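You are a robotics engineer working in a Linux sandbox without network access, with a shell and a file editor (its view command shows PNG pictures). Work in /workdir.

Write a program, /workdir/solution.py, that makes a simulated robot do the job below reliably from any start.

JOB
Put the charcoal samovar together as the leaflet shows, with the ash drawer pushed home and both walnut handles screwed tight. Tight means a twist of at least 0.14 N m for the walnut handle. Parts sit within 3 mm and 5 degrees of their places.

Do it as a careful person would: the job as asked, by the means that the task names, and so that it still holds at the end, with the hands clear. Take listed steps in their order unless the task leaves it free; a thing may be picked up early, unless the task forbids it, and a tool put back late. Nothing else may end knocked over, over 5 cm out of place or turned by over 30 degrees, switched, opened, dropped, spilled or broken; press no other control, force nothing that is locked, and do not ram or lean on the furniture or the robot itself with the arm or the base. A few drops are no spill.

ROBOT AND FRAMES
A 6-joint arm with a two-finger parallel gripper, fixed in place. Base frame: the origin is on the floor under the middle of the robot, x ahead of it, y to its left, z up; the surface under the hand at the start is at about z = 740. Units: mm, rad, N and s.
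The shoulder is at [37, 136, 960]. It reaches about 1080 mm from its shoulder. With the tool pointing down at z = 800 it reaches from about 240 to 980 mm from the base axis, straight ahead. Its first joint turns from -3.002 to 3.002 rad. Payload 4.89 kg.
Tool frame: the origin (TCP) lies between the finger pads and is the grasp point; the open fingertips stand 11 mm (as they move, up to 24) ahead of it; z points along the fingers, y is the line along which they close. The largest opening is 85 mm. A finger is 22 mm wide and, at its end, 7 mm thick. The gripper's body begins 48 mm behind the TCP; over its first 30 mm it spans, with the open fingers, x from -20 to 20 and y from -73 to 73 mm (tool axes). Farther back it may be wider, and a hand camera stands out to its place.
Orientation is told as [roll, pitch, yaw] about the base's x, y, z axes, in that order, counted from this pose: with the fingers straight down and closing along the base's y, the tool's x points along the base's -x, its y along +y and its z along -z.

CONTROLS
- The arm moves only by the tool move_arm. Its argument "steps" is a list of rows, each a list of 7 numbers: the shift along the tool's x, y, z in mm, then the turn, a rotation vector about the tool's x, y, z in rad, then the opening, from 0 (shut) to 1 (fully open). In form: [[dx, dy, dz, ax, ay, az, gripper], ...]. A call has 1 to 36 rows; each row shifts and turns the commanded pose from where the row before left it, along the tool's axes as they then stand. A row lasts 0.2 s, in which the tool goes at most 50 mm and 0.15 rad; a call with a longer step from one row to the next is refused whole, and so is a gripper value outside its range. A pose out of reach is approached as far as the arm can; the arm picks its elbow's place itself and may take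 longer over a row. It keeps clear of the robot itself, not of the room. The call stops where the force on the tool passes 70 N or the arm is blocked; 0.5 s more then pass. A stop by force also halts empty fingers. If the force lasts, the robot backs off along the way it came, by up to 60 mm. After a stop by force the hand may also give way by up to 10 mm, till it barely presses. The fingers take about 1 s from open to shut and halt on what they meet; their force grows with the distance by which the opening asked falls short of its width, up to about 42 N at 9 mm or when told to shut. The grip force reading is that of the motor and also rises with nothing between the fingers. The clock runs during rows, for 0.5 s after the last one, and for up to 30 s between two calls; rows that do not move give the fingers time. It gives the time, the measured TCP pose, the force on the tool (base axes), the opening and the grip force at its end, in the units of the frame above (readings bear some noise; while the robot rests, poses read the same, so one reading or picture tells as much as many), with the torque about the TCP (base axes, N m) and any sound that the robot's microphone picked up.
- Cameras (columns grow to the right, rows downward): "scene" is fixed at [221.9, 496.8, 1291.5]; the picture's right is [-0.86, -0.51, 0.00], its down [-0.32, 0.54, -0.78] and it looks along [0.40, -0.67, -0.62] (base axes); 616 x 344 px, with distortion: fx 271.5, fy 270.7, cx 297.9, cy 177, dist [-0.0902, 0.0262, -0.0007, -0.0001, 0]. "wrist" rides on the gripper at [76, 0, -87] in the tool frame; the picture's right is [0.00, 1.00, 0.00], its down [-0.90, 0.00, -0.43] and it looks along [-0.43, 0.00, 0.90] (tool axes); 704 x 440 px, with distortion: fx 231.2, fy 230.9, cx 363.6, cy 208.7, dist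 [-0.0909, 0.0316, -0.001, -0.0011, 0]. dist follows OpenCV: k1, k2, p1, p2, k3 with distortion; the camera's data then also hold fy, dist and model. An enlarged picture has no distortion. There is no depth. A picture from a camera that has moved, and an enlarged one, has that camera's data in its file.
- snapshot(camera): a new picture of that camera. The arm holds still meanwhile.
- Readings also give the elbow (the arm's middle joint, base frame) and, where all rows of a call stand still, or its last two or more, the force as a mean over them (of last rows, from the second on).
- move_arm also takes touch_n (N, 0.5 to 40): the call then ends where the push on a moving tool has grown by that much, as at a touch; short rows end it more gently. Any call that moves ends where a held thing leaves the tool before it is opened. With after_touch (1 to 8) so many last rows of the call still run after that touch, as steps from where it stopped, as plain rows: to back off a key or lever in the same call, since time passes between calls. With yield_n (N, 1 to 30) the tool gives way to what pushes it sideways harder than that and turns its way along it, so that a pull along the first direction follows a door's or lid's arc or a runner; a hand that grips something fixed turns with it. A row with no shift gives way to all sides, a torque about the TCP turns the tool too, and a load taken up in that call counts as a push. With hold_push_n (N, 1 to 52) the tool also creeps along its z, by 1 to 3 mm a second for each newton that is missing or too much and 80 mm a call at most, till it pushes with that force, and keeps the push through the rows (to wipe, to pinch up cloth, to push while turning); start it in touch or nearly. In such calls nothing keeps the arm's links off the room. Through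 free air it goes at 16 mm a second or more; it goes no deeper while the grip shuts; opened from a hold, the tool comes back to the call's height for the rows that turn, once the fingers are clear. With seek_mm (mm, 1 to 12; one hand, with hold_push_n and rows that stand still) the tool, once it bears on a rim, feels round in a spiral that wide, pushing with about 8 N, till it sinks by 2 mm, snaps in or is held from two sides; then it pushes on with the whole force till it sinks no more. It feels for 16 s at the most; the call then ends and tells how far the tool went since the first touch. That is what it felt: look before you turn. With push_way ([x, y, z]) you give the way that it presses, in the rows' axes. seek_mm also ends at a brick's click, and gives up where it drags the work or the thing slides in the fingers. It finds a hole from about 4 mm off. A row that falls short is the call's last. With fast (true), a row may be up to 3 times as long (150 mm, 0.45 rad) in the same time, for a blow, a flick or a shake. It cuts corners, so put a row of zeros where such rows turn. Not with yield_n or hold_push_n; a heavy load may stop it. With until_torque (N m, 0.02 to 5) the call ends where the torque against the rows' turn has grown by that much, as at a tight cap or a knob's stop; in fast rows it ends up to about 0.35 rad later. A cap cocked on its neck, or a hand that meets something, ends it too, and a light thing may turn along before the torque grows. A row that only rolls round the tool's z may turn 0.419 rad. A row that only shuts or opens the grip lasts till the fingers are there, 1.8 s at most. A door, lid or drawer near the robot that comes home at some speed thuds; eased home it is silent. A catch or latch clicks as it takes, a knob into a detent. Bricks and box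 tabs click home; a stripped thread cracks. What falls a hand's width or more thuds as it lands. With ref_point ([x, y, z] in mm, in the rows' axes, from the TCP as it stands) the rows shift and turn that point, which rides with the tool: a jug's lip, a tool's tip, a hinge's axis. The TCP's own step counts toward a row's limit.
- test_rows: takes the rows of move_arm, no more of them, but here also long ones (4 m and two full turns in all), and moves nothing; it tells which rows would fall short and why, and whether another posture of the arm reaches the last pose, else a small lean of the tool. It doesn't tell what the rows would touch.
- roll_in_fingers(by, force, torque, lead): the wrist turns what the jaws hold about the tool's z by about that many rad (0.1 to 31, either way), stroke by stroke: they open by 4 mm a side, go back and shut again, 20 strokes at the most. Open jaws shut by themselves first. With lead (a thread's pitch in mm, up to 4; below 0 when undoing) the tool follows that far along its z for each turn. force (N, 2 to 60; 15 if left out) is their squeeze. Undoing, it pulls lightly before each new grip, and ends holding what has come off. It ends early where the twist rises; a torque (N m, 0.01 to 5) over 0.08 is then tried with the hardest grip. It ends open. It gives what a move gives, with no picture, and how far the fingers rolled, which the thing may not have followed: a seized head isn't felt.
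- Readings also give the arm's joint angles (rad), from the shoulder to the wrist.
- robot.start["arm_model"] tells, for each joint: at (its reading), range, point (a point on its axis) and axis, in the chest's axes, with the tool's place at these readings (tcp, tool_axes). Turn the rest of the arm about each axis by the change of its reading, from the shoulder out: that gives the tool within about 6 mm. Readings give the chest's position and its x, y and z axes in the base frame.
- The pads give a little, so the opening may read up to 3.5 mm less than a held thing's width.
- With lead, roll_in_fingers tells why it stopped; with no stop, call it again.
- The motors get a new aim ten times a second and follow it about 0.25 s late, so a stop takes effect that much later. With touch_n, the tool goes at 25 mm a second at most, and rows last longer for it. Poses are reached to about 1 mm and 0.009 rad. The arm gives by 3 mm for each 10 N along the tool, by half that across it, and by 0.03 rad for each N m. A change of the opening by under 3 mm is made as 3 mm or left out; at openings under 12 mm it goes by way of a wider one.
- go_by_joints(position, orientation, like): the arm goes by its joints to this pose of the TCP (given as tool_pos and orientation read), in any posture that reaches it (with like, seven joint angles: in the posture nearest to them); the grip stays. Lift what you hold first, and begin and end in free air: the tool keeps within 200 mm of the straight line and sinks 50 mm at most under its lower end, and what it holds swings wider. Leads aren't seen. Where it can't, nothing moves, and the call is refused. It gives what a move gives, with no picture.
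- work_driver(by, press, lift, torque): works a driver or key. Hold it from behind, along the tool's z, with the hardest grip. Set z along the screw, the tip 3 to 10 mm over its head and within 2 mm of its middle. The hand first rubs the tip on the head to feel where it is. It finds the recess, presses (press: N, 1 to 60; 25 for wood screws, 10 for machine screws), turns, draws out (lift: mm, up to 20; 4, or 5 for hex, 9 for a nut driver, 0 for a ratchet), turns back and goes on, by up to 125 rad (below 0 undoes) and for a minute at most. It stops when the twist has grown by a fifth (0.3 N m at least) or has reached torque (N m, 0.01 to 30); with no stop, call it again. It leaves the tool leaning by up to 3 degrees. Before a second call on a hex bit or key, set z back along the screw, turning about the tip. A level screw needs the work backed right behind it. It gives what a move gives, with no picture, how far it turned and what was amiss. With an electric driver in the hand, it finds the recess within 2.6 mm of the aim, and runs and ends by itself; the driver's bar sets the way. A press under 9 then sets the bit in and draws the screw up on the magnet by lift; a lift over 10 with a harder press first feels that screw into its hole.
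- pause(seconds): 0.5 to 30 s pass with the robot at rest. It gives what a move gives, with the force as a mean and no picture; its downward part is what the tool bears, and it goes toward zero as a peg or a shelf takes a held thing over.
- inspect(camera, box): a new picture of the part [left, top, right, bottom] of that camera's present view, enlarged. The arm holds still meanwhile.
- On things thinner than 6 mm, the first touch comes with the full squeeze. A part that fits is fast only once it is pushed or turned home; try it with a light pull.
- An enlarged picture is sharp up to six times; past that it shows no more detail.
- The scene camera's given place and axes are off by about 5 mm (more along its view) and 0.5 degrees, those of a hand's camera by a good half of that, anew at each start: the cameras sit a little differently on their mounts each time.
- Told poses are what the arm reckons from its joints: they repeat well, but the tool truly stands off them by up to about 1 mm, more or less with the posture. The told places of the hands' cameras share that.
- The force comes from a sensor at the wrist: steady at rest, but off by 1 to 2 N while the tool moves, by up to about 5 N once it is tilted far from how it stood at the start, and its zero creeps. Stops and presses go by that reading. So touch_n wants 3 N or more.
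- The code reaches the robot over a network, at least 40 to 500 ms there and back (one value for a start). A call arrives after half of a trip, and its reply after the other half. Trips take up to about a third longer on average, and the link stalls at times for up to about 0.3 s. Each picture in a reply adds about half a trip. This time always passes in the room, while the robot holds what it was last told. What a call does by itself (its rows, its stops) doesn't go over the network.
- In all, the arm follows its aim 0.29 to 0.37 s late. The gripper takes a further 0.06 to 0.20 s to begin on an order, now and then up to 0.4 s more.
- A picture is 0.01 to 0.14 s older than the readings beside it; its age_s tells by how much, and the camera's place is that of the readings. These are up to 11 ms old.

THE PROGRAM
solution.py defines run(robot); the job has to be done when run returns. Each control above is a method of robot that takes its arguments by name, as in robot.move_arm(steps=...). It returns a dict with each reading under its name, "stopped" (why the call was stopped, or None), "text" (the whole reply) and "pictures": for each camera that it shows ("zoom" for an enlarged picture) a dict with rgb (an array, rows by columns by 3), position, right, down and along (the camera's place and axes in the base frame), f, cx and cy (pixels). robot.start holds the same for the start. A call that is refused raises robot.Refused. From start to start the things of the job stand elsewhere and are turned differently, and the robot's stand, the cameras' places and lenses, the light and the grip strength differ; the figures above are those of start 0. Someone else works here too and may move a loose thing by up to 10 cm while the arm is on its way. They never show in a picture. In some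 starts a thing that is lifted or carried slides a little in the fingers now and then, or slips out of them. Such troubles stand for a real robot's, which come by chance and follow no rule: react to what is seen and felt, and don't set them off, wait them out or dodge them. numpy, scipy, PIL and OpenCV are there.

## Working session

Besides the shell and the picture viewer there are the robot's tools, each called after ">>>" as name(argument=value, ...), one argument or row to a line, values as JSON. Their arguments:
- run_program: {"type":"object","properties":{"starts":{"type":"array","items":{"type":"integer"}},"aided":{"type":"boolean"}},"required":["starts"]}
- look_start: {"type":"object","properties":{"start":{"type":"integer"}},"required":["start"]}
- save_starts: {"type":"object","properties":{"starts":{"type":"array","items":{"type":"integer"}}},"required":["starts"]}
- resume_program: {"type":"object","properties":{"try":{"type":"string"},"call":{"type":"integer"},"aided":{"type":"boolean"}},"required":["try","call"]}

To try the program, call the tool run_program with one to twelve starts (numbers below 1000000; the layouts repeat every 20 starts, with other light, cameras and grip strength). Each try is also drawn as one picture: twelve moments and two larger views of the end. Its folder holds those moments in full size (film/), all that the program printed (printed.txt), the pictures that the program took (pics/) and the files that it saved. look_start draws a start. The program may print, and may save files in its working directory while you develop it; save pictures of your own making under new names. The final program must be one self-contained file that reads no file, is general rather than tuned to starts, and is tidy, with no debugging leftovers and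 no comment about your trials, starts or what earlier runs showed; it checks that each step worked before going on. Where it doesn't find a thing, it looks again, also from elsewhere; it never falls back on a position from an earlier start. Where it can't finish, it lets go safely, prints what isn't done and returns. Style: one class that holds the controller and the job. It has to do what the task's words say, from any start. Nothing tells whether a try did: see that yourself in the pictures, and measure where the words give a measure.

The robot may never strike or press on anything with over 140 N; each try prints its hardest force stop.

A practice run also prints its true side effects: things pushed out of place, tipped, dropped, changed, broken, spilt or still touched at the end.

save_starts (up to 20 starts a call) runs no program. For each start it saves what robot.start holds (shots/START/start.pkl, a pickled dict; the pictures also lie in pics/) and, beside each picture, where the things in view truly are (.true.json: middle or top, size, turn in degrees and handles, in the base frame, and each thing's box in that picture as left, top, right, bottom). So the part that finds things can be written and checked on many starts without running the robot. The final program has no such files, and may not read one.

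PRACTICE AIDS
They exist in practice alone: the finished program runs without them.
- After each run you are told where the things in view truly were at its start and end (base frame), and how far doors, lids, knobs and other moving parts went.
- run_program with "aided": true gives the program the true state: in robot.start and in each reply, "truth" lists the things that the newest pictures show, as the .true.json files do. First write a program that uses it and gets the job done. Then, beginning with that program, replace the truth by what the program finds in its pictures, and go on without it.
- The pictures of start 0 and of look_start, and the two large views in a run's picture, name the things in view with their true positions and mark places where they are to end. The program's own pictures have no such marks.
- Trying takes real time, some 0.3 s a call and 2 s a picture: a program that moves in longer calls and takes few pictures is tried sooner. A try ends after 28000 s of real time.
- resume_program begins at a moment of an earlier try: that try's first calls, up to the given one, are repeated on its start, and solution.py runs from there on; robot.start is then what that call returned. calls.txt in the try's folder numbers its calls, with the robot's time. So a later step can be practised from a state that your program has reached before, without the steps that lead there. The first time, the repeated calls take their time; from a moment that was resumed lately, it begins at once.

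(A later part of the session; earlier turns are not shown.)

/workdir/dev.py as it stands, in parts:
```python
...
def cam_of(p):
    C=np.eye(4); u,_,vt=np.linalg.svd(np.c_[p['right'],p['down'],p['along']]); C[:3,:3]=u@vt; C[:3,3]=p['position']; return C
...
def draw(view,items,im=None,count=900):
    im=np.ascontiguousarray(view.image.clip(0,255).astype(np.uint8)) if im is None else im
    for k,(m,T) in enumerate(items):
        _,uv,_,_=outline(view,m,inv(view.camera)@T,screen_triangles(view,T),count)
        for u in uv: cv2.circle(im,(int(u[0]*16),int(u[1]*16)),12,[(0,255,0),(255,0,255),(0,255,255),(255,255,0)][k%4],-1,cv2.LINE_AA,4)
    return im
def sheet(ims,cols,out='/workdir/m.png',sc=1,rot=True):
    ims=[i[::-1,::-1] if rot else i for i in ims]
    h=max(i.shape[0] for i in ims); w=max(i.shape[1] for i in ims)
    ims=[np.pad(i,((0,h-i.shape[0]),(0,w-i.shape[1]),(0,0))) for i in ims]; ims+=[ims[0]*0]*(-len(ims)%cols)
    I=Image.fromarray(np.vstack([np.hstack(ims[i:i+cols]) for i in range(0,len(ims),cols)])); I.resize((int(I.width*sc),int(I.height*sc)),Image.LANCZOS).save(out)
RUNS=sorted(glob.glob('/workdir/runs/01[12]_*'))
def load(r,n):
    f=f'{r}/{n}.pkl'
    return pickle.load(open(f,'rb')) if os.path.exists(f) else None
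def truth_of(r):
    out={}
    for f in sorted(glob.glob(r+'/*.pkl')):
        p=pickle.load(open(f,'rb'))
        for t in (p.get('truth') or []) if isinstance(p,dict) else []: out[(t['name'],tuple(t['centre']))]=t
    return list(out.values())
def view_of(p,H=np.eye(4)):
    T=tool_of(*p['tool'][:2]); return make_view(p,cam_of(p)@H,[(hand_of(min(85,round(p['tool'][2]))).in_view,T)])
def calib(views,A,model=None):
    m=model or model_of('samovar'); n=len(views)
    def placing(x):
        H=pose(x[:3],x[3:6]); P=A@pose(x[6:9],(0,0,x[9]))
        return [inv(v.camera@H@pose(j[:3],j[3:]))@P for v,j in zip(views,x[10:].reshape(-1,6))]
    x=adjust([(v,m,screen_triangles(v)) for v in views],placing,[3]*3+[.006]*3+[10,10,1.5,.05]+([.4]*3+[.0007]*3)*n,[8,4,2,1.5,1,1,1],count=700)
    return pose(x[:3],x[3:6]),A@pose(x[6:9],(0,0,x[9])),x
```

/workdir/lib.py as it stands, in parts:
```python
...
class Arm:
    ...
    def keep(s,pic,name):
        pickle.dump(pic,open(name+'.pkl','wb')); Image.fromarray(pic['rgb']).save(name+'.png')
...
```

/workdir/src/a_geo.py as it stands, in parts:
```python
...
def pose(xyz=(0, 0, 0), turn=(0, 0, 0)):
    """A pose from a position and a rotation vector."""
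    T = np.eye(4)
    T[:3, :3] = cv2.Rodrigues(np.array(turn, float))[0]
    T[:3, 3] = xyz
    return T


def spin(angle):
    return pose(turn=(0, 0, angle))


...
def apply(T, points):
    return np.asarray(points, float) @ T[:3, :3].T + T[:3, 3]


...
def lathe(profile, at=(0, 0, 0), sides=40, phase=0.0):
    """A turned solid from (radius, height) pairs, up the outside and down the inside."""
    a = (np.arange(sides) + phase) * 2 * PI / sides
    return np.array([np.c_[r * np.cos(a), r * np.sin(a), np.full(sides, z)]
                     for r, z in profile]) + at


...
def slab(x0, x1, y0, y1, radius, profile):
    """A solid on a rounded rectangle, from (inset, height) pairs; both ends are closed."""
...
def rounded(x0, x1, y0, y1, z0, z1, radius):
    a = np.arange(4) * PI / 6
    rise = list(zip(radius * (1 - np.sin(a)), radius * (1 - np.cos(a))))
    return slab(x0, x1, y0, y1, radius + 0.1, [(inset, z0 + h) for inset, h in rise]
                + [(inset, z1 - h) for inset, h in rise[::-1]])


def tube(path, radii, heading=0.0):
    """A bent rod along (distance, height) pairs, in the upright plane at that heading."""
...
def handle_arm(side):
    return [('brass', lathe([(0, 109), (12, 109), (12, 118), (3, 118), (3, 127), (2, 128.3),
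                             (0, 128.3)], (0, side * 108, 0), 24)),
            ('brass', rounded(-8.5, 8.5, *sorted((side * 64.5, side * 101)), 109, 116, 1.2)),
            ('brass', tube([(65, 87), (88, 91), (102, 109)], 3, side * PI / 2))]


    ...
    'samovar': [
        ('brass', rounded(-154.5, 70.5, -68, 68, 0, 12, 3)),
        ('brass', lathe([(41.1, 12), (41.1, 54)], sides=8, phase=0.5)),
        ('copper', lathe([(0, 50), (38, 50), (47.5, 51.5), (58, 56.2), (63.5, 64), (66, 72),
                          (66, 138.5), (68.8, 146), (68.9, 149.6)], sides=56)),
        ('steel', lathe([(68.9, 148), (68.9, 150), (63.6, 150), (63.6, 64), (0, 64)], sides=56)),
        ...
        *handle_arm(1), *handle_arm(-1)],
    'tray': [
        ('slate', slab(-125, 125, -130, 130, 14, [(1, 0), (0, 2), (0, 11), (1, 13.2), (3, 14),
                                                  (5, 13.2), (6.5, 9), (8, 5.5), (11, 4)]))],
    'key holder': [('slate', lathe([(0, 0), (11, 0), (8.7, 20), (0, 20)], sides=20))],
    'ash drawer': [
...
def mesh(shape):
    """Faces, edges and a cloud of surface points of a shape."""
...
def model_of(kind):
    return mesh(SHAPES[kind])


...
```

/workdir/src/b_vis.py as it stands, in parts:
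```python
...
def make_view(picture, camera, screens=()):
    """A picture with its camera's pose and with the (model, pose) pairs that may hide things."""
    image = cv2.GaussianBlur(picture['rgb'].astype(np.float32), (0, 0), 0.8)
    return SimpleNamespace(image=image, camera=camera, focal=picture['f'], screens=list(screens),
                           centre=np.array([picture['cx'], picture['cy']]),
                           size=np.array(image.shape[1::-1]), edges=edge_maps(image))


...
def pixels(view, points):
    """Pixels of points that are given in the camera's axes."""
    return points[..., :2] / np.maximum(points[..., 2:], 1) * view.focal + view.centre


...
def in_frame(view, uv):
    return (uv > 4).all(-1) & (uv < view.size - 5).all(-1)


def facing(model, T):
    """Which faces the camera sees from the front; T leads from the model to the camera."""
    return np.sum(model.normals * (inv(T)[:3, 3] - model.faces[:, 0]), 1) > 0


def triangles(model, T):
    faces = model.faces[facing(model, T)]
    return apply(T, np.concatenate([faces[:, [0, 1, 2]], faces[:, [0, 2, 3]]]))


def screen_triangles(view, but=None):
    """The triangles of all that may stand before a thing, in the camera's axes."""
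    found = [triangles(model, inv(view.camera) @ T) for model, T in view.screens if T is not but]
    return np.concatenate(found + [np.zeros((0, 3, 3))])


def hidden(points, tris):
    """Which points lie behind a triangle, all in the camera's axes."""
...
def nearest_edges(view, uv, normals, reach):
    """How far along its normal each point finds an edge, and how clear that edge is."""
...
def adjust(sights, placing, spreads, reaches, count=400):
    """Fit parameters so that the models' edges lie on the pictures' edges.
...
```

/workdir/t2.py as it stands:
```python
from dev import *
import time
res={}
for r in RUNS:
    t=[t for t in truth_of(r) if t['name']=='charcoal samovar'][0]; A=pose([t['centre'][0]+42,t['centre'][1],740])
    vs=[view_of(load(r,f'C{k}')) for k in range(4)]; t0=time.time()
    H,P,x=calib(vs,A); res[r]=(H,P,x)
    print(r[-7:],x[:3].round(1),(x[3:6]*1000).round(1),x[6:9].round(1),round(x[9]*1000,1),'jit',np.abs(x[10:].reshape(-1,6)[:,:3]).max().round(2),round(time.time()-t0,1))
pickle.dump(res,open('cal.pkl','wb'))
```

```bash
cd /workdir; cat > fitshape.py <<'EOF'
from dev import *
def edges_of(shape):
    E=[]
    for m,r in shape:
        t=np.roll(r,-1,1); E+=[np.stack([r[1:-1],t[1:-1]],2),np.stack([r[:-1],r[1:]],2)]
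    return np.concatenate([e.reshape(-1,2,3) for e in E])
def outline_idx(view,model,T,screens,spacing=3):
    front=facing(model,T)[model.sides]; idx=np.flatnonzero((front[:,0]!=front[:,1])|(model.crease&front.any(1)))
    ends=apply(T,model.edges[idx]); uv=pixels(view,ends); way=uv[:,1]-uv[:,0]; L=norm(way,axis=1); ok=(ends[...,2]>20).all(1); idx,way,L=idx[ok],way[ok],L[ok]
    run=np.cumsum(L); al=np.arange(spacing/2,L.sum(),spacing); k=np.searchsorted(run,al).clip(0,len(run)-1); fr=(run[k]-al)/L[k]
    e=model.edges[idx[k]]; P=e[:,1]+(e[:,0]-e[:,1])*fr[:,None]; seen=apply(T,P); keep=in_frame(view,pixels(view,seen))
    keep[keep]=~hidden(seen[keep],np.concatenate([triangles(model,T),screens]))
    return idx[k][keep],fr[keep],pixels(view,seen[keep]),(np.c_[-way[k,1],way[k,0]]/L[k,None])[keep]
def fit_shape(build,p,sights,reach,prior=1.5,p0=None):
    names=list(p); m=mesh(build(p)); E=m.edges; D=np.array([(edges_of(build({**p,n:p[n]+.01}))-E)/.01 for n in names])
    A=np.eye(len(names))/prior**2*5; b=np.array([((p0 or p)[n]-p[n]) for n in names])/prior**2*5; tot=[]
    for v,P in sights:
        T=inv(v.camera)@P; k,fr,uv,nn=outline_idx(v,m,T,screen_triangles(v,P))
        if len(k)<10: continue
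        pt=lambda E:E[...,1,:]+(E[...,0,:]-E[...,1,:])*fr[:,None]
        X=pt(E[k]); sc=v.focal/apply(T,X)[:,2].mean(); span=max(reach*sc,1.6); off,cl=nearest_edges(v,uv,nn,span); w=cl/(1+(3*off/span)**2)/4
        J=(((pixels(v,apply(T,X+.01*pt(D[:,k])))-uv)*nn).sum(-1)/.01).T
        A+=J.T@(J*w[:,None]); b+=J.T@(w*off); tot.append(np.mean(cl*(np.abs(off)<.5*sc)))
    dx=np.linalg.solve(A,b); sd=np.sqrt(np.diag(inv(A)))
    return {n:p[n]+d for n,d in zip(names,dx)},np.mean(tot),dict(zip(names,sd))
EOF
cat > t3.py <<'EOF'
from fitshape import *
p=dict(x0=-154.5,x1=70.5,hw=69,z0=1,z1=12,rr=3,oct=41.1,r2=47.5,h2=51.5,r3=58,h3=56.2,r4=63.5,h4=64,r5=66,h5=72,r6=66,h6=138.5,r7=68.9,h7=146,top=150,ri=63.6,so=25,sh=90,sc=21.5,sz=87,si=18.6,fl=64,
 gx=-126,go=24,gi=21,gh=16,tx=-96,tr=11,th=97.2,tc=7,ti=5.4,tz=95.4,hy=108,hr=12,h0=109,h1=118,st=3,sth=128.3,aw=8.5,a0=109,a1=116,br=6.5,bz=81.5)
def build(p):
    q=SimpleNamespace(**p)
    def arm(side): return [('brass', lathe([(0,q.h0),(q.hr,q.h0),(q.hr,q.h1),(q.st,q.h1),(q.st,q.sth-1.3),(q.st-1,q.sth),(0,q.sth)],(0,side*q.hy,0),24)),
            ('brass', rounded(-q.aw,q.aw,*sorted((side*64.5,side*101)),q.a0,q.a1,1.2)),('brass', tube([(65,87),(88,91),(102,109)],3,side*PI/2))]
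    return [('brass',rounded(q.x0,q.x1,-q.hw,q.hw,q.z0,q.z1,q.rr)),('brass',lathe([(q.oct,12),(q.oct,54)],sides=8,phase=.5)),
     ('copper',lathe([(0,50),(38,50),(q.r2,q.h2),(q.r3,q.h3),(q.r4,q.h4),(q.r5,q.h5),(q.r6,q.h6),(q.r7-.1,q.h7),(q.r7,q.top-.4)],sides=56)),
     ('steel',lathe([(q.r7,q.top-2),(q.r7,q.top),(q.ri,q.top),(q.ri,q.fl),(0,q.fl)],sides=56)),
     ('brass',lathe([(q.so,q.fl),(q.so,q.sh),(q.sc,q.sh),(q.si,q.sz),(q.si,q.fl)])),
     ('brass',lathe([(q.go,11),(q.go,q.gh),(q.gi+1,q.gh),(q.gi,q.gh-1.2),(q.gi,11)],(q.gx,0,0))),
     ('brass',lathe([(0,70),(9,70),(q.tr,82),(q.tr,q.th),(q.tc,q.th),(q.ti,q.tz),(q.ti,75),(0,75)],(q.tx,0,0),24)),
     ('brass',tube([(64.5,q.bz),(88,q.bz)],q.br,PI)),('brass',tube([(104,81),(114,80),(120,77.5),(122.2,72),(122.2,62)],3.7,PI)),
     ('iron',apply(spin(PI/4),box(-38.2,-10,-14.6,14.6,12.05,33))),*arm(1),*arm(-1)]
if __name__=='__main__':
  p0=dict(p); sets=[]
  for r in RUNS:
    t=[t for t in truth_of(r) if t['name']=='charcoal samovar'][0]
    sets.append(([view_of(load(r,f'C{k}')) for k in range(4)],pose([t['centre'][0]+42,t['centre'][1],740])))
  sets.append(([make_view(q,cam_of(q)) for q in (load('runs/006_start3',f'S{k}') for k in range(14))],pose([793,-120,740])))
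  for it in range(8):
    m=mesh(build(p)); S=[]; X=[]
    for vs,A in sets:
        H,P,x=calib(vs,A,m); X.append(x[:10])
        S+=[(SimpleNamespace(**{**vars(v),'camera':v.camera@H@pose(j[:3],j[3:])}),P) for v,j in zip(vs,x[10:].reshape(-1,6))]
    for k in range(2): p,sc,sd=fit_shape(build,p,S,[2.5,2,1.5,1.5,1,1,1,1][it],p0=p0)
    print(it,round(sc,3),(np.mean(X,0)*[1,1,1,1e3,1e3,1e3,1,1,1,1e3]).round(2),(np.std(X,0)*[1,1,1,1e3,1e3,1e3,1,1,1,1e3]).round(2))
  print({k:float(round(v,1)) for k,v in p.items()}); print({k:float(round(v,2)) for k,v in sd.items() if v>.1})
  json.dump(p,open('sam2.json','w')); m=mesh(build(p))
  sheet([draw(v,[(m,P)],count=1200) for v,P in [S[i] for i in (4,5,-12,-9,-6,-3)]],2)
EOF
time python t3.py
```

```text
0 0.682 [ 0.79  0.81 -0.07  1.66 -1.8  -0.88  0.24  0.11 -0.15  0.46] [1.87 1.01 2.55 3.17 2.75 3.22 0.55 0.53 0.42 2.56]
1 0.721 [ 0.78  0.82 -0.11  1.64 -1.76 -0.62  0.2   0.1  -0.06  0.26] [1.78 1.08 2.56 3.25 2.83 3.3  0.57 0.55 0.44 2.7 ]
2 0.728 [ 0.7   0.75 -0.05  1.55 -1.39 -0.28  0.19  0.14 -0.14  0.17] [1.96 1.06 2.4  3.23 2.65 3.79 0.55 0.5  0.43 2.43]
3 0.734 [ 0.81  0.75 -0.03  1.61 -1.94  0.14  0.18  0.11 -0.15 -0.37] [1.85 1.06 2.44 3.28 2.8  3.54 0.55 0.51 0.42 1.71]
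4 0.737 [ 0.83  0.75 -0.04  1.58 -2.05  0.37  0.17  0.1  -0.16 -0.56] [1.86 1.05 2.44 3.26 2.69 3.63 0.54 0.5  0.39 1.75]
5 0.743 [ 0.81  0.77 -0.03  1.63 -2.    0.53  0.18  0.09 -0.14 -0.67] [1.86 1.03 2.5  3.23 2.49 3.59 0.55 0.5  0.38 1.52]
6 0.741 [ 0.76  0.79 -0.09  1.54 -1.77  0.47  0.18  0.1  -0.12 -0.56] [1.89 1.01 2.43 3.21 2.19 3.71 0.54 0.49 0.38 1.77]
7 0.744 [ 0.77  0.81 -0.09  1.6  -1.82  0.53  0.18  0.09 -0.12 -0.65] [1.89 1.01 2.46 3.22 2.17 3.65 0.54 0.49 0.38 1.72]
{'x0': -154.6, 'x1': 69.6, 'hw': 69.3, 'z0': 3.2, 'z1': 12.0, 'rr': 2.5, 'oct': 41.1, 'r2': 47.5, 'h2': 51.5, 'r3': 58.0, 'h3': 56.0, 'r4': 63.6, 'h4': 65.2, 'r5': 66.0, 'h5': 71.4, 'r6': 66.7, 'h6': 139.0, 'r7': 68.9, 'h7': 150.0, 'top': 150.0, 'ri': 63.6, 'so': 25.0, 'sh': 89.8, 'sc': 21.5, 'sz': 86.8, 'si': 18.6, 'fl': 64.5, 'gx': -126.2, 'go': 24.0, 'gi': 21.0, 'gh': 16.0, 'tx': -96.0, 'tr': 11.2, 'th': 97.1, 'tc': 7.0, 'ti': 5.3, 'tz': 94.2, 'hy': 107.8, 'hr': 12.0, 'h0': 109.0, 'h1': 118.0, 'st': 2.9, 'sth': 129.0, 'aw': 7.9, 'a0': 110.4, 'a1': 116.8, 'br': 6.4, 'bz': 81.3}
{'z0': 0.11, 'rr': 0.19, 'r2': 0.67, 'h2': 0.67, 'r3': 0.11, 'r4': 0.22, 'h4': 0.46, 'h5': 0.18, 'h6': 0.56, 'tz': 0.23}
real	1m56.450s
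user	3m25.492s
sys	0m15.550s
```

View /workdir/m.png

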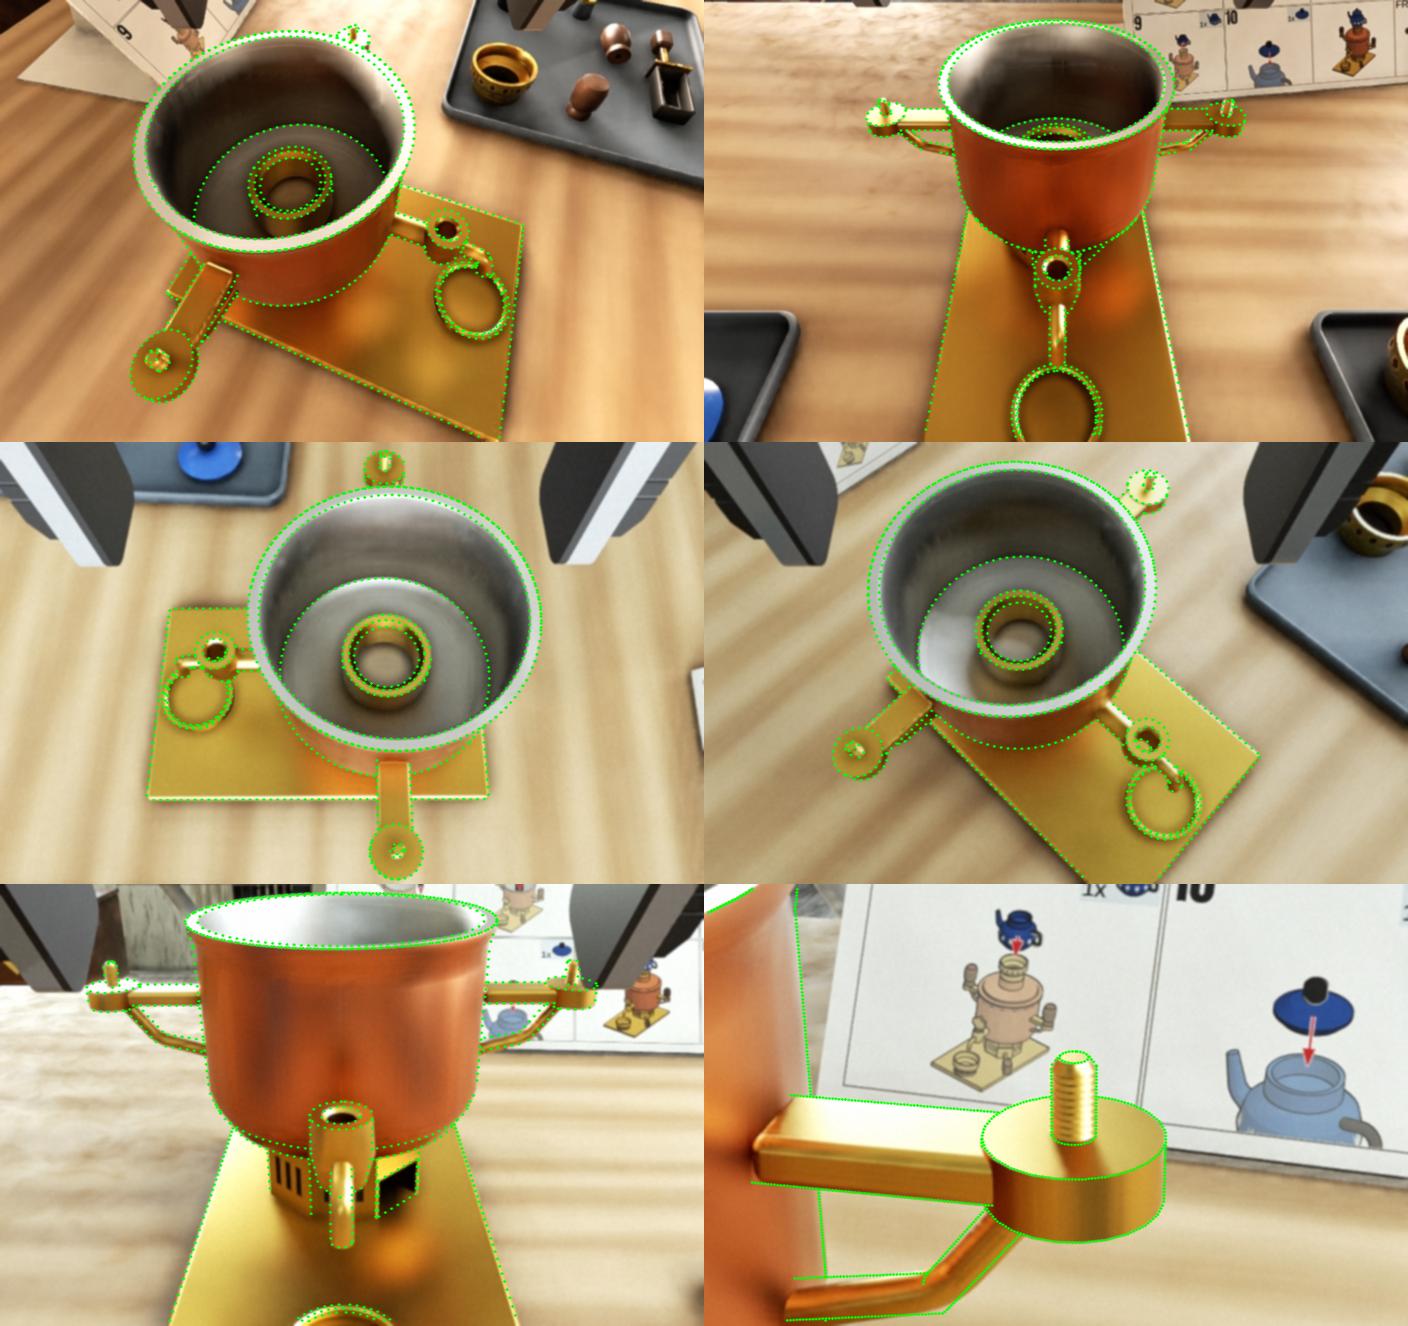

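```bash
cd /workdir; python - <<'EOF'
s=open('src/a_geo.py').read()
s=s.replace("rounded(-154.5, 70.5, -68, 68, 0, 12, 3)","rounded(-154.6, 69.6, -69.3, 69.3, 3.2, 12, 2.5)")
s=s.replace("(47.5, 51.5), (58, 56.2), (63.5, 64), (66, 72),\n                          (66, 138.5), (68.8, 146), (68.9, 149.6)]","(47.5, 51.5), (58, 56), (63.6, 65), (66, 71.5),\n                          (66, 138.5), (68.8, 146), (68.9, 149.6)]")
s=s.replace("(3, 118), (3, 127), (2, 128.3),\n                             (0, 128.3)]","(3, 118), (3, 127.7), (2, 129),\n                             (0, 129)]")
s=s.replace("rounded(-8.5, 8.5, *sorted((side * 64.5, side * 101)), 109, 116, 1.2)","rounded(-8, 8, *sorted((side * 64.5, side * 101)), 110, 117, 1.2)")
open('src/a_geo.py','w').write(s)
EOF
python t2.py | head -3
cat > t4.py <<'EOF'
from fitshape import *
cal=pickle.load(open('cal.pkl','rb'))
p=dict(hx=125,hy=130,rad=14,z0=2,z1=11,i2=1,z2=13.2,i3=3,i4=5,z4=13.2,i5=6.5,z5=9,i6=8,z6=5.5,i7=11)
def build(p):
    q=SimpleNamespace(**p)
    return [('slate',slab(-q.hx,q.hx,-q.hy,q.hy,q.rad,[(1,0),(0,q.z0),(0,q.z1),(q.i2,q.z2),(q.i3,14),(q.i4,q.z4),(q.i5,q.z5),(q.i6,q.z6),(q.i7,4)]))]
S=[]
for r in RUNS:
    tr=truth_of(r)
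    for n,k in (('T1','slate fittings tray'),('T0','slate samovar tray')):
        q=load(r,n)
        if q:
            t=[t for t in tr if t['name']==k][0]; S.append([view_of(q,cal[r][0]),pose([*t['centre'][:2],740],(0,0,np.radians(t['yaw']+90)))])
p0=dict(p)
for it in range(5):
    m=mesh(build(p)); X=[]
    for s in S:
        v,P=s; x=adjust([(v,m,screen_triangles(v))],lambda x:[inv(v.camera)@P@pose((x[0],x[1],0),(0,0,x[2]))],[2,2,.02],[2,1.5]); s[1]=P@pose((x[0],x[1],0),(0,0,x[2])); X.append(x)
    p,sc,sd=fit_shape(build,p,S,[3,2,2,1.5,1.5][it],p0=p0); print(sc,np.mean(X,0).round(2),{k:float(round(v,1)) for k,v in p.items()})
m=mesh(build(p))
sheet([draw(v,[(m,P)],count=700) for v,P in [S[i] for i in (0,3,8,13)]],2)
EOF
python t4.py
```

```text
start20 [ 3.   2.  -2.4] [ 4.1 -3.3 -1.7] [ 0.1 -0.5 -0.9] -2.1 jit 0.28 0.5
start22 [2.9 1.9 0.8] [ 3.1 -5.7  1.9] [ 0.1 -0.2 -0.3] -2.8 jit 0.24 0.4
start25 [ 0.   0.6 -0.9] [1.5 0.5 1.1] [-0.7 -0.1 -0.8] -2.1 jit 0.28 0.4
0.25115445 [-0.08  0.09  0.  ] {'hx': 125.2, 'hy': 130.4, 'rad': 13.5, 'z0': 2.0, 'z1': 9.0, 'i2': 0.6, 'z2': 10.2, 'i3': 3.4, 'i4': 4.9, 'z4': 14.2, 'i5': 6.5, 'z5': 9.0, 'i6': 7.8, 'z6': 4.3, 'i7': 11.0}
0.3154502 [-0.05 -0.07 -0.  ] {'hx': 125.4, 'hy': 130.5, 'rad': 13.7, 'z0': 2.0, 'z1': 8.1, 'i2': 2.1, 'z2': 12.2, 'i3': 3.5, 'i4': 4.9, 'z4': 14.2, 'i5': 6.5, 'z5': 9.0, 'i6': 7.7, 'z6': 3.8, 'i7': 11.0}
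0.33465576 [-0.03 -0.07 -0.  ] {'hx': 125.5, 'hy': 130.7, 'rad': 14.0, 'z0': 2.0, 'z1': 7.2, 'i2': 2.5, 'z2': 12.2, 'i3': 3.7, 'i4': 4.8, 'z4': 14.3, 'i5': 6.5, 'z5': 9.0, 'i6': 7.7, 'z6': 3.3, 'i7': 11.0}
0.34356898 [-0.   -0.05  0.  ] {'hx': 125.6, 'hy': 130.9, 'rad': 14.4, 'z0': 2.0, 'z1': 6.4, 'i2': 2.7, 'z2': 12.1, 'i3': 3.9, 'i4': 4.9, 'z4': 14.3, 'i5': 6.5, 'z5': 9.0, 'i6': 7.8, 'z6': 3.0, 'i7': 11.0}
0.3566605 [ 0.02 -0.03  0.  ] {'hx': 125.8, 'hy': 131.1, 'rad': 15.1, 'z0': 2.0, 'z1': 5.6, 'i2': 3.0, 'z2': 12.1, 'i3': 4.2, 'i4': 4.9, 'z4': 14.4, 'i5': 6.5, 'z5': 9.0, 'i6': 7.8, 'z6': 2.6, 'i7': 11.0}
```

View /workdir/m.png

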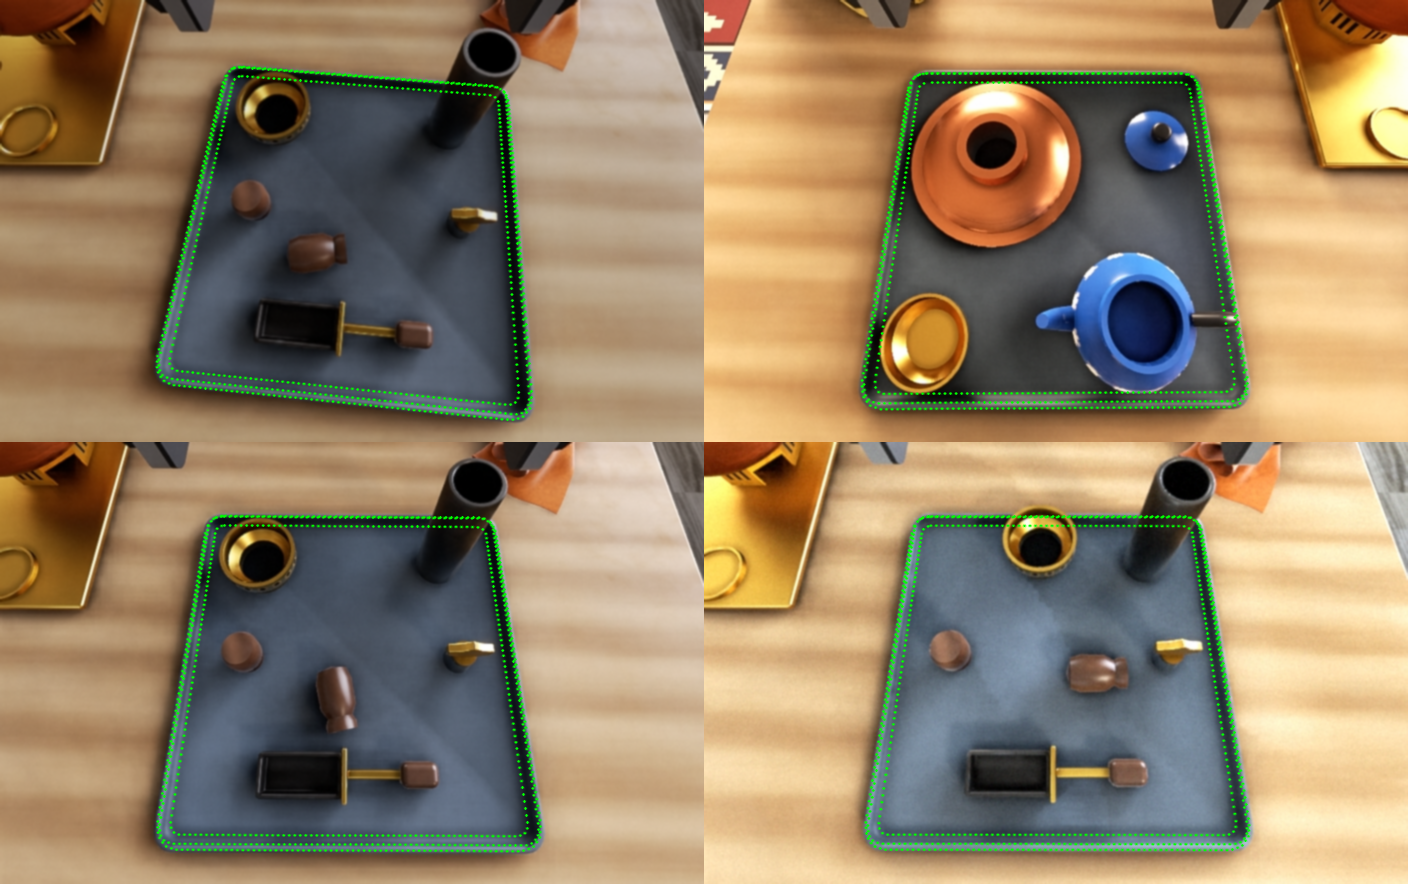

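```bash
cd /workdir; python - <<'EOF'
s=open('src/a_geo.py').read()
a=s.index("    'tray': ["); b=s.index("    'key holder'")
s=s[:a]+"""    'tray': [
        ('slate', slab(-125.5, 125.5, -130.5, 130.5, 14,
                       [(1, 0), (0, 2), (0, 7), (1.2, 11.5), (4, 14), (6.5, 12), (8, 4)]))],
"""+s[b:]
open('src/a_geo.py','w').write(s)
EOF
cat >> dev.py <<'EOF'
KIND={'charcoal samovar':'samovar','slate fittings tray':'tray','slate samovar tray':'tray','enamel teapot':'teapot','enamel teapot lid':'teapot lid','tank lid':'tank lid','pierced crown':'pierced crown','fire pipe':'fire pipe','drip bowl':'drip bowl','ash drawer':'ash drawer','tap key':'tap key','walnut handle':'walnut handle'}
def true_pose(t):
    k=KIND[t['name']]; m=model_of(k); R=spin(np.radians(t['yaw']+(180 if k=='ash drawer' else 90)))
    if t.get('tilt',0)>5: R=spin(np.radians(t['yaw']))@pose(turn=(np.radians(t['tilt']),0,0))
    P=pose(t['centre'])@R@pose(-m.middle)
    if t.get('tilt',0)<=5: P[2,3]=t['foot_top_z'][0]
    if k=='samovar': P[:2,3]=np.array(t['centre'][:2])+R[:2,0]*42
    return k,P
def scene_of(r):
    out=[]
    for t in truth_of(r):
        if t['name'] in KIND:
            k,P=true_pose(t)
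            if not any(k==a and norm(P[:3,3]-Q[:3,3])<8 for a,Q in out): out.append((k,P))
    return out
EOF
cat > t5.py <<'EOF'
from dev import *
cal=pickle.load(open('cal.pkl','rb')); ims=[]
for r in [RUNS[i] for i in (0,4,5,9)]:
    q=load(r,'T1') or load(r,'O1'); v=view_of(q,cal[r][0]); it=[(model_of(k),P) for k,P in scene_of(r)]; v.screens+=it
    ims.append(draw(v,it,count=150))
sheet(ims,2)
for r in RUNS:
    o=[]
    for n in ['O0','O1','T0','T1','C0','C1','C3']:
        q=load(r,n)
        if q is None: continue
        a=q['rgb'].reshape(-1,3).astype(float)+4; u=np.log(a[:,0]/a[:,1]); w=np.log(a[:,1]/a[:,2]); m=(u>.08)&(u<.4)&(w>.15)&(w<.7)
        o.append(np.median(a[m],0).astype(int))
    print(r[-2:],*o)
EOF
python t5.py
```

```text
20 [163 129  93] [175 141 105] [169 136 100] [172 143 108] [128  96  69] [155 124  96] [154 118  86]
22 [215 169 115] [221 171 113] [228 177 116] [227 182 124] [197 144  94] [208 164 115] [203 150  97]
25 [172 139 100] [184 151 110] [170 139 101] [196 164 123] [147 116  83] [162 133 101] [163 130  94]
32 [209 181 135] [195 168 126] [190 164 123] [210 185 141] [172 146 106] [199 172 131] [177 151 112]
21 [183 150 113] [195 160 121] [183 149 111] [191 159 123] [139 108  80] [165 133 103] [171 134 100]
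24 [187 150 102] [182 146  97] [187 147  97] [175 135  91] [189 150 103] [186 144  95]
26 [225 187 140] [209 173 131] [204 168 126] [213 180 138] [181 144 105] [193 159 123] [187 151 112]
27 [228 191 142] [233 197 147] [229 195 145] [239 203 152] [204 169 124] [220 186 142] [221 182 133]
28 [185 154 108] [184 154 108] [176 146 101] [201 175 125] [160 127  86] [165 138 100] [172 139  95]
29 [174 149 114] [174 149 113] [185 156 118] [184 159 122] [158 132  98] [189 160 125] [158 133 100]
30 [193 163 114] [181 151 103] [180 149 102] [199 172 123] [162 127  88] [167 138  96] [179 143  97]
31 [192 152 105] [203 161 109] [193 151 102] [212 173 120] [167 126  85] [189 146 101] [175 131  86]
33 [185 158 115] [206 177 129] [196 164 117] [220 190 140] [195 161 115] [196 167 124] [188 158 114]
34 [177 145 102] [187 155 108] [176 143  99] [195 166 119] [137 107  73] [168 141 104] [162 130  90]
36 [174 142 102] [190 157 113] [171 139 100] [194 163 121] [149 119  83] [177 143 104] [155 124  87]
37 [173 139  99] [180 145 102] [179 143 100] [142 110  76] [154 120  85] [158 121  83]
```

View /workdir/m.png

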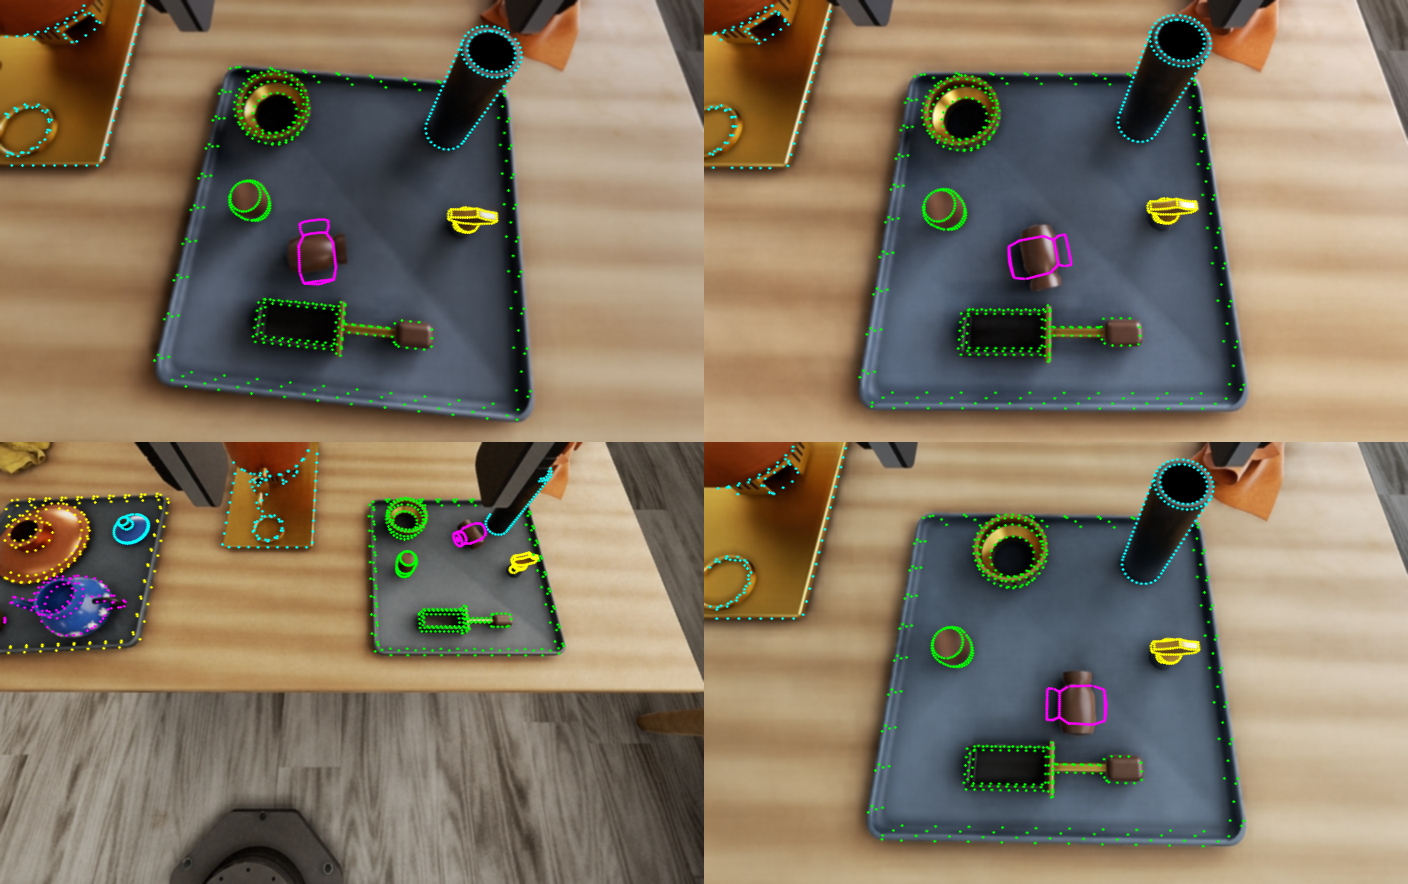

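```bash
cd /workdir; sed -i "s/R=spin(np.radians(t\['yaw'\]))@pose(turn=(np.radians(t\['tilt'\]),0,0))/R=spin(np.radians(t['yaw']))@pose(turn=(0,-np.radians(t['tilt']),0))/" dev.py
cat > t6.py <<'EOF'
from dev import *
from scipy.cluster.vq import kmeans2
cal=pickle.load(open('cal.pkl','rb'))
def feat(a):
    l=np.log(a+10.); return np.stack([(l[...,0]-l[...,1])/.06,(l[...,1]-l[...,2])/.10,l.mean(-1)/.28],-1)
def unfeat(f):
    u,w,m=f[...,0]*.06,f[...,1]*.10,f[...,2]*.28; g=m-(u-w)/3; return np.exp(np.stack([g+u,g,g-w],-1))-10
data={}; rng=np.random.default_rng(0); gains={}
for r in RUNS:
    a=np.concatenate([load(r,n)['rgb'].reshape(-1,3) for n in ('O0','O1')]).astype(float); l=np.log(a+4); u=l[:,0]-l[:,1]; w=l[:,1]-l[:,2]
    g=np.array([190,155,110])/np.median(a[(u>.08)&(u<.4)&(w>.2)&(w<.7)],0); gains[r]=g
    sc=scene_of(r); items=[(model_of(k),P) for k,P in sc]
    for n in ['O0','O1','T0','T1','C0','C1','C2','C3']:
        q=load(r,n)
        if q is None: continue
        v=view_of(q,cal[r][0]); v.screens+=items; tris=screen_triangles(v); img=v.image*g
        def take(P,paint,nrm,kind):
            X=apply(inv(v.camera),P); fo=-np.sum((nrm@v.camera[:3,:3])*X,1)/norm(X,axis=1); k=(fo>rng.random(len(X))*.8+.2)&in_frame(v,pixels(v,X))&(X[:,2]>50)
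            k[k]=~hidden(X[k],tris); uv=pixels(v,X[k]).round().astype(int); c=img[uv[:,1],uv[:,0]]
            for m in set(paint[k]): data.setdefault((m,kind),[]).append(c[paint[k]==m])
        for (k,P),(m,_) in zip(sc,items):
            i=rng.choice(len(m.cloud),1500 if k=='samovar' else 500); take(apply(P,m.cloud[i]),m.cloud_paint[i],m.cloud_normals[i]@P[:3,:3].T,k)
        A=cal[r][1][:3,3]; P=np.c_[A[0]+rng.uniform(-350,0,400),A[1]+rng.uniform(-450,450,400),np.full(400,740)]
        take(P,np.array(['table']*400),np.tile(UP,(400,1)),'table')
data={k:np.concatenate(v) for k,v in data.items()}
pickle.dump((data,gains),open('col.pkl','wb'))
for k,v in sorted(data.items()):
    f=feat(v); print(k,len(v),np.median(v,0).round(),f.mean(0).round(1),f.std(0).round(1))
EOF
python t6.py
```

```text
(np.str_('brass'), 'ash drawer') 483 [148. 117.  57.] [ 3.   5.4 16.2] [1.7 2.8 2.3]
(np.str_('brass'), 'drip bowl') 4401 [145. 100.  33.] [ 5.7  9.7 15.9] [2.4 3.1 1.5]
(np.str_('brass'), 'pierced crown') 4768 [111.  74.  24.] [ 5.1  7.5 14.8] [2.6 3.3 2.5]
(np.str_('brass'), 'samovar') 12255 [141.  93.  28.] [ 6.5  9.7 15.8] [3.1 2.8 1.8]
(np.str_('brass'), 'tap key') 1346 [138. 104.  44.] [ 2.6  4.8 16.2] [2.8 4.3 2.2]
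(np.str_('copper'), 'samovar') 1321 [119.  43.   9.] [14.3  9.5 14.2] [2.4 2.1 1. ]
(np.str_('copper'), 'tank lid') 5712 [164.  88.  48.] [ 8.9  4.9 16.5] [2.8 1.3 1.5]
(np.str_('enamel'), 'teapot') 3597 [ 39.  74. 145.] [-8.3 -6.2 15.6] [3.4 2.  2. ]
(np.str_('enamel'), 'teapot lid') 7336 [ 46.  82. 158.] [-7.3 -5.6 16.3] [2.6 1.4 1. ]
(np.str_('iron'), 'ash drawer') 2337 [24. 21. 18.] [ 1.1  0.7 12.3] [1.  0.9 2. ]
(np.str_('iron'), 'fire pipe') 854 [18. 17. 14.] [ 1.1  0.9 12.1] [2.1 1.3 2.7]
(np.str_('iron'), 'samovar') 51 [65. 22.  2.] [12.4  7.9 12. ] [2.6 3.6 1.6]
(np.str_('iron'), 'teapot') 207 [41. 47. 52.] [-1.2 -1.7 14.5] [3.1 2.4 1.7]
(np.str_('iron'), 'teapot lid') 1205 [37. 37. 42.] [-1.1 -1.7 13.9] [2.7 2.4 1.4]
(np.str_('slate'), 'tray') 12490 [71. 78. 86.] [-1.2 -0.7 15.7] [1.5 0.8 1.5]
(np.str_('steel'), 'samovar') 7585 [76. 65. 51.] [ 2.3  2.1 15.4] [1.7 1.5 2. ]
(np.str_('table'), 'table') 9174 [186. 152. 109.] [ 3.2  3.  17.8] [1.  0.7 0.9]
(np.str_('walnut'), 'ash drawer') 560 [103.  72.  57.] [ 4.4  1.9 15.7] [1.8 1.3 1.8]
(np.str_('walnut'), 'walnut handle') 7913 [96. 68. 52.] [ 5.2  2.2 15.1] [1.8 1.1 2.1]
```

```bash
cd /workdir; cat > t7.py <<'EOF'
from dev import *
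from scipy.cluster.vq import kmeans2
data,gains=pickle.load(open('col.pkl','rb')); rng=np.random.default_rng(0)
def feat(a):
    l=np.log(a+10.); return np.stack([(l[...,0]-l[...,1])/.08,(l[...,1]-l[...,2])/.11,l.mean(-1)/.3],-1)
def unfeat(f):
    u,w,m=f[...,0]*.08,f[...,1]*.11,f[...,2]*.3; g=m-(u-w)/3; return np.exp(np.stack([g+u,g,g-w],-1))-10
by={}
for (m,k),v in data.items():
    if (m,k)==('iron','samovar'): continue
    by.setdefault(str(m),[]).append(v[rng.choice(len(v),400 if (m,k) in(('iron','teapot'),('iron','teapot lid'),('brass','ash drawer')) else 1500)])
by={m:feat(np.concatenate(v)) for m,v in by.items()}
def dens(f,P): return np.exp(-.5*((f[:,None]-P)**2).sum(-1)).mean(1)
K=dict(brass=10,copper=7,enamel=6,iron=4,slate=4,steel=4,table=4,walnut=5)
kde={m:f[rng.choice(len(f),400)] for m,f in by.items()}; pal={}
for m,f in by.items():
    d={n:dens(f,P)*(.3 if n=='steel' and m!='steel' else 1) for n,P in kde.items()}; keep=(d[m]/sum(d.values())>(.12 if m!='steel' else 0))&(d[m]>np.percentile(d[m],3))
    best=min((kmeans2(f[keep],K[m],minit='++',seed=s,iter=30)[0] for s in range(4)),key=lambda c:((f[keep][:,None]-c)**2).sum(-1).min(1).mean())
    c=unfeat(best).clip(0,255).round().astype(int); pal[m]=[tuple(map(int,x)) for x in c[np.argsort(c.sum(1))]]; print(m,keep.mean().round(2),pal[m])
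json.dump(pal,open('pal.json','w'))
names=[m for m in pal if m!='steel']; P={m:feat(np.array(pal[m],float)) for m in names}
def post(f):
    d=np.stack([dens(f,P[m]) for m in names],-1); return d/(d.sum(-1,keepdims=True)+1e-4)
print(names)
for m in names: print(m,post(by[m]).mean(0).round(2))
show=np.array([dict(brass=(255,220,0),copper=(255,0,0),enamel=(0,60,255),iron=(0,0,0),slate=(120,140,140),table=(255,235,210),walnut=(160,0,160))[m] for m in names],float)
ims=[]
for r,n in [(RUNS[1],'O1'),(RUNS[1],'T1'),(RUNS[5],'T0'),(RUNS[7],'T1'),(RUNS[0],'O0'),(RUNS[10],'T1')]:
    v=view_of(load(r,n)); im=v.image*gains[r]; p=post(feat(im).reshape(-1,3)); ims.append((p@show+(1-p.sum(1))[:,None]*(0,255,0)).reshape(im.shape).astype(np.uint8))
sheet(ims,2)
EOF
python t7.py
```

```text
brass 0.88 [(42, 29, 9), (23, 27, 31), (93, 42, 5), (117, 62, 7), (114, 69, 14), (128, 87, 25), (131, 101, 51), (163, 121, 45), (204, 175, 93), (236, 230, 197)]
copper 0.92 [(111, 36, 5), (113, 40, 9), (127, 51, 16), (132, 62, 27), (148, 76, 40), (171, 98, 57), (211, 140, 87)]
iron 0.91 [(5, 5, 5), (23, 19, 16), (23, 27, 34), (58, 55, 54)]
enamel 0.96 [(16, 34, 82), (13, 38, 99), (48, 81, 153), (42, 85, 170), (67, 93, 151), (150, 166, 205)]
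steel 0.97 [(41, 34, 25), (58, 43, 25), (82, 73, 61), (169, 161, 151)]
slate 0.94 [(6, 3, 3), (32, 36, 40), (64, 71, 78), (97, 106, 115)]
table 0.97 [(130, 97, 65), (170, 133, 92), (192, 159, 115), (205, 179, 140)]
walnut 0.95 [(30, 16, 9), (61, 40, 28), (109, 75, 58), (109, 86, 75), (164, 148, 141)]
['brass', 'copper', 'iron', 'enamel', 'slate', 'table', 'walnut']
brass [0.77 0.02 0.04 0.   0.03 0.1  0.04]
copper [0.02 0.9  0.   0.   0.   0.05 0.03]
iron [0.04 0.   0.66 0.04 0.16 0.02 0.08]
enamel [0.01 0.   0.   0.95 0.02 0.   0.01]
slate [0.03 0.   0.14 0.04 0.75 0.   0.03]
table [0.03 0.02 0.   0.   0.   0.86 0.08]
walnut [0.02 0.01 0.05 0.   0.03 0.18 0.7 ]
```

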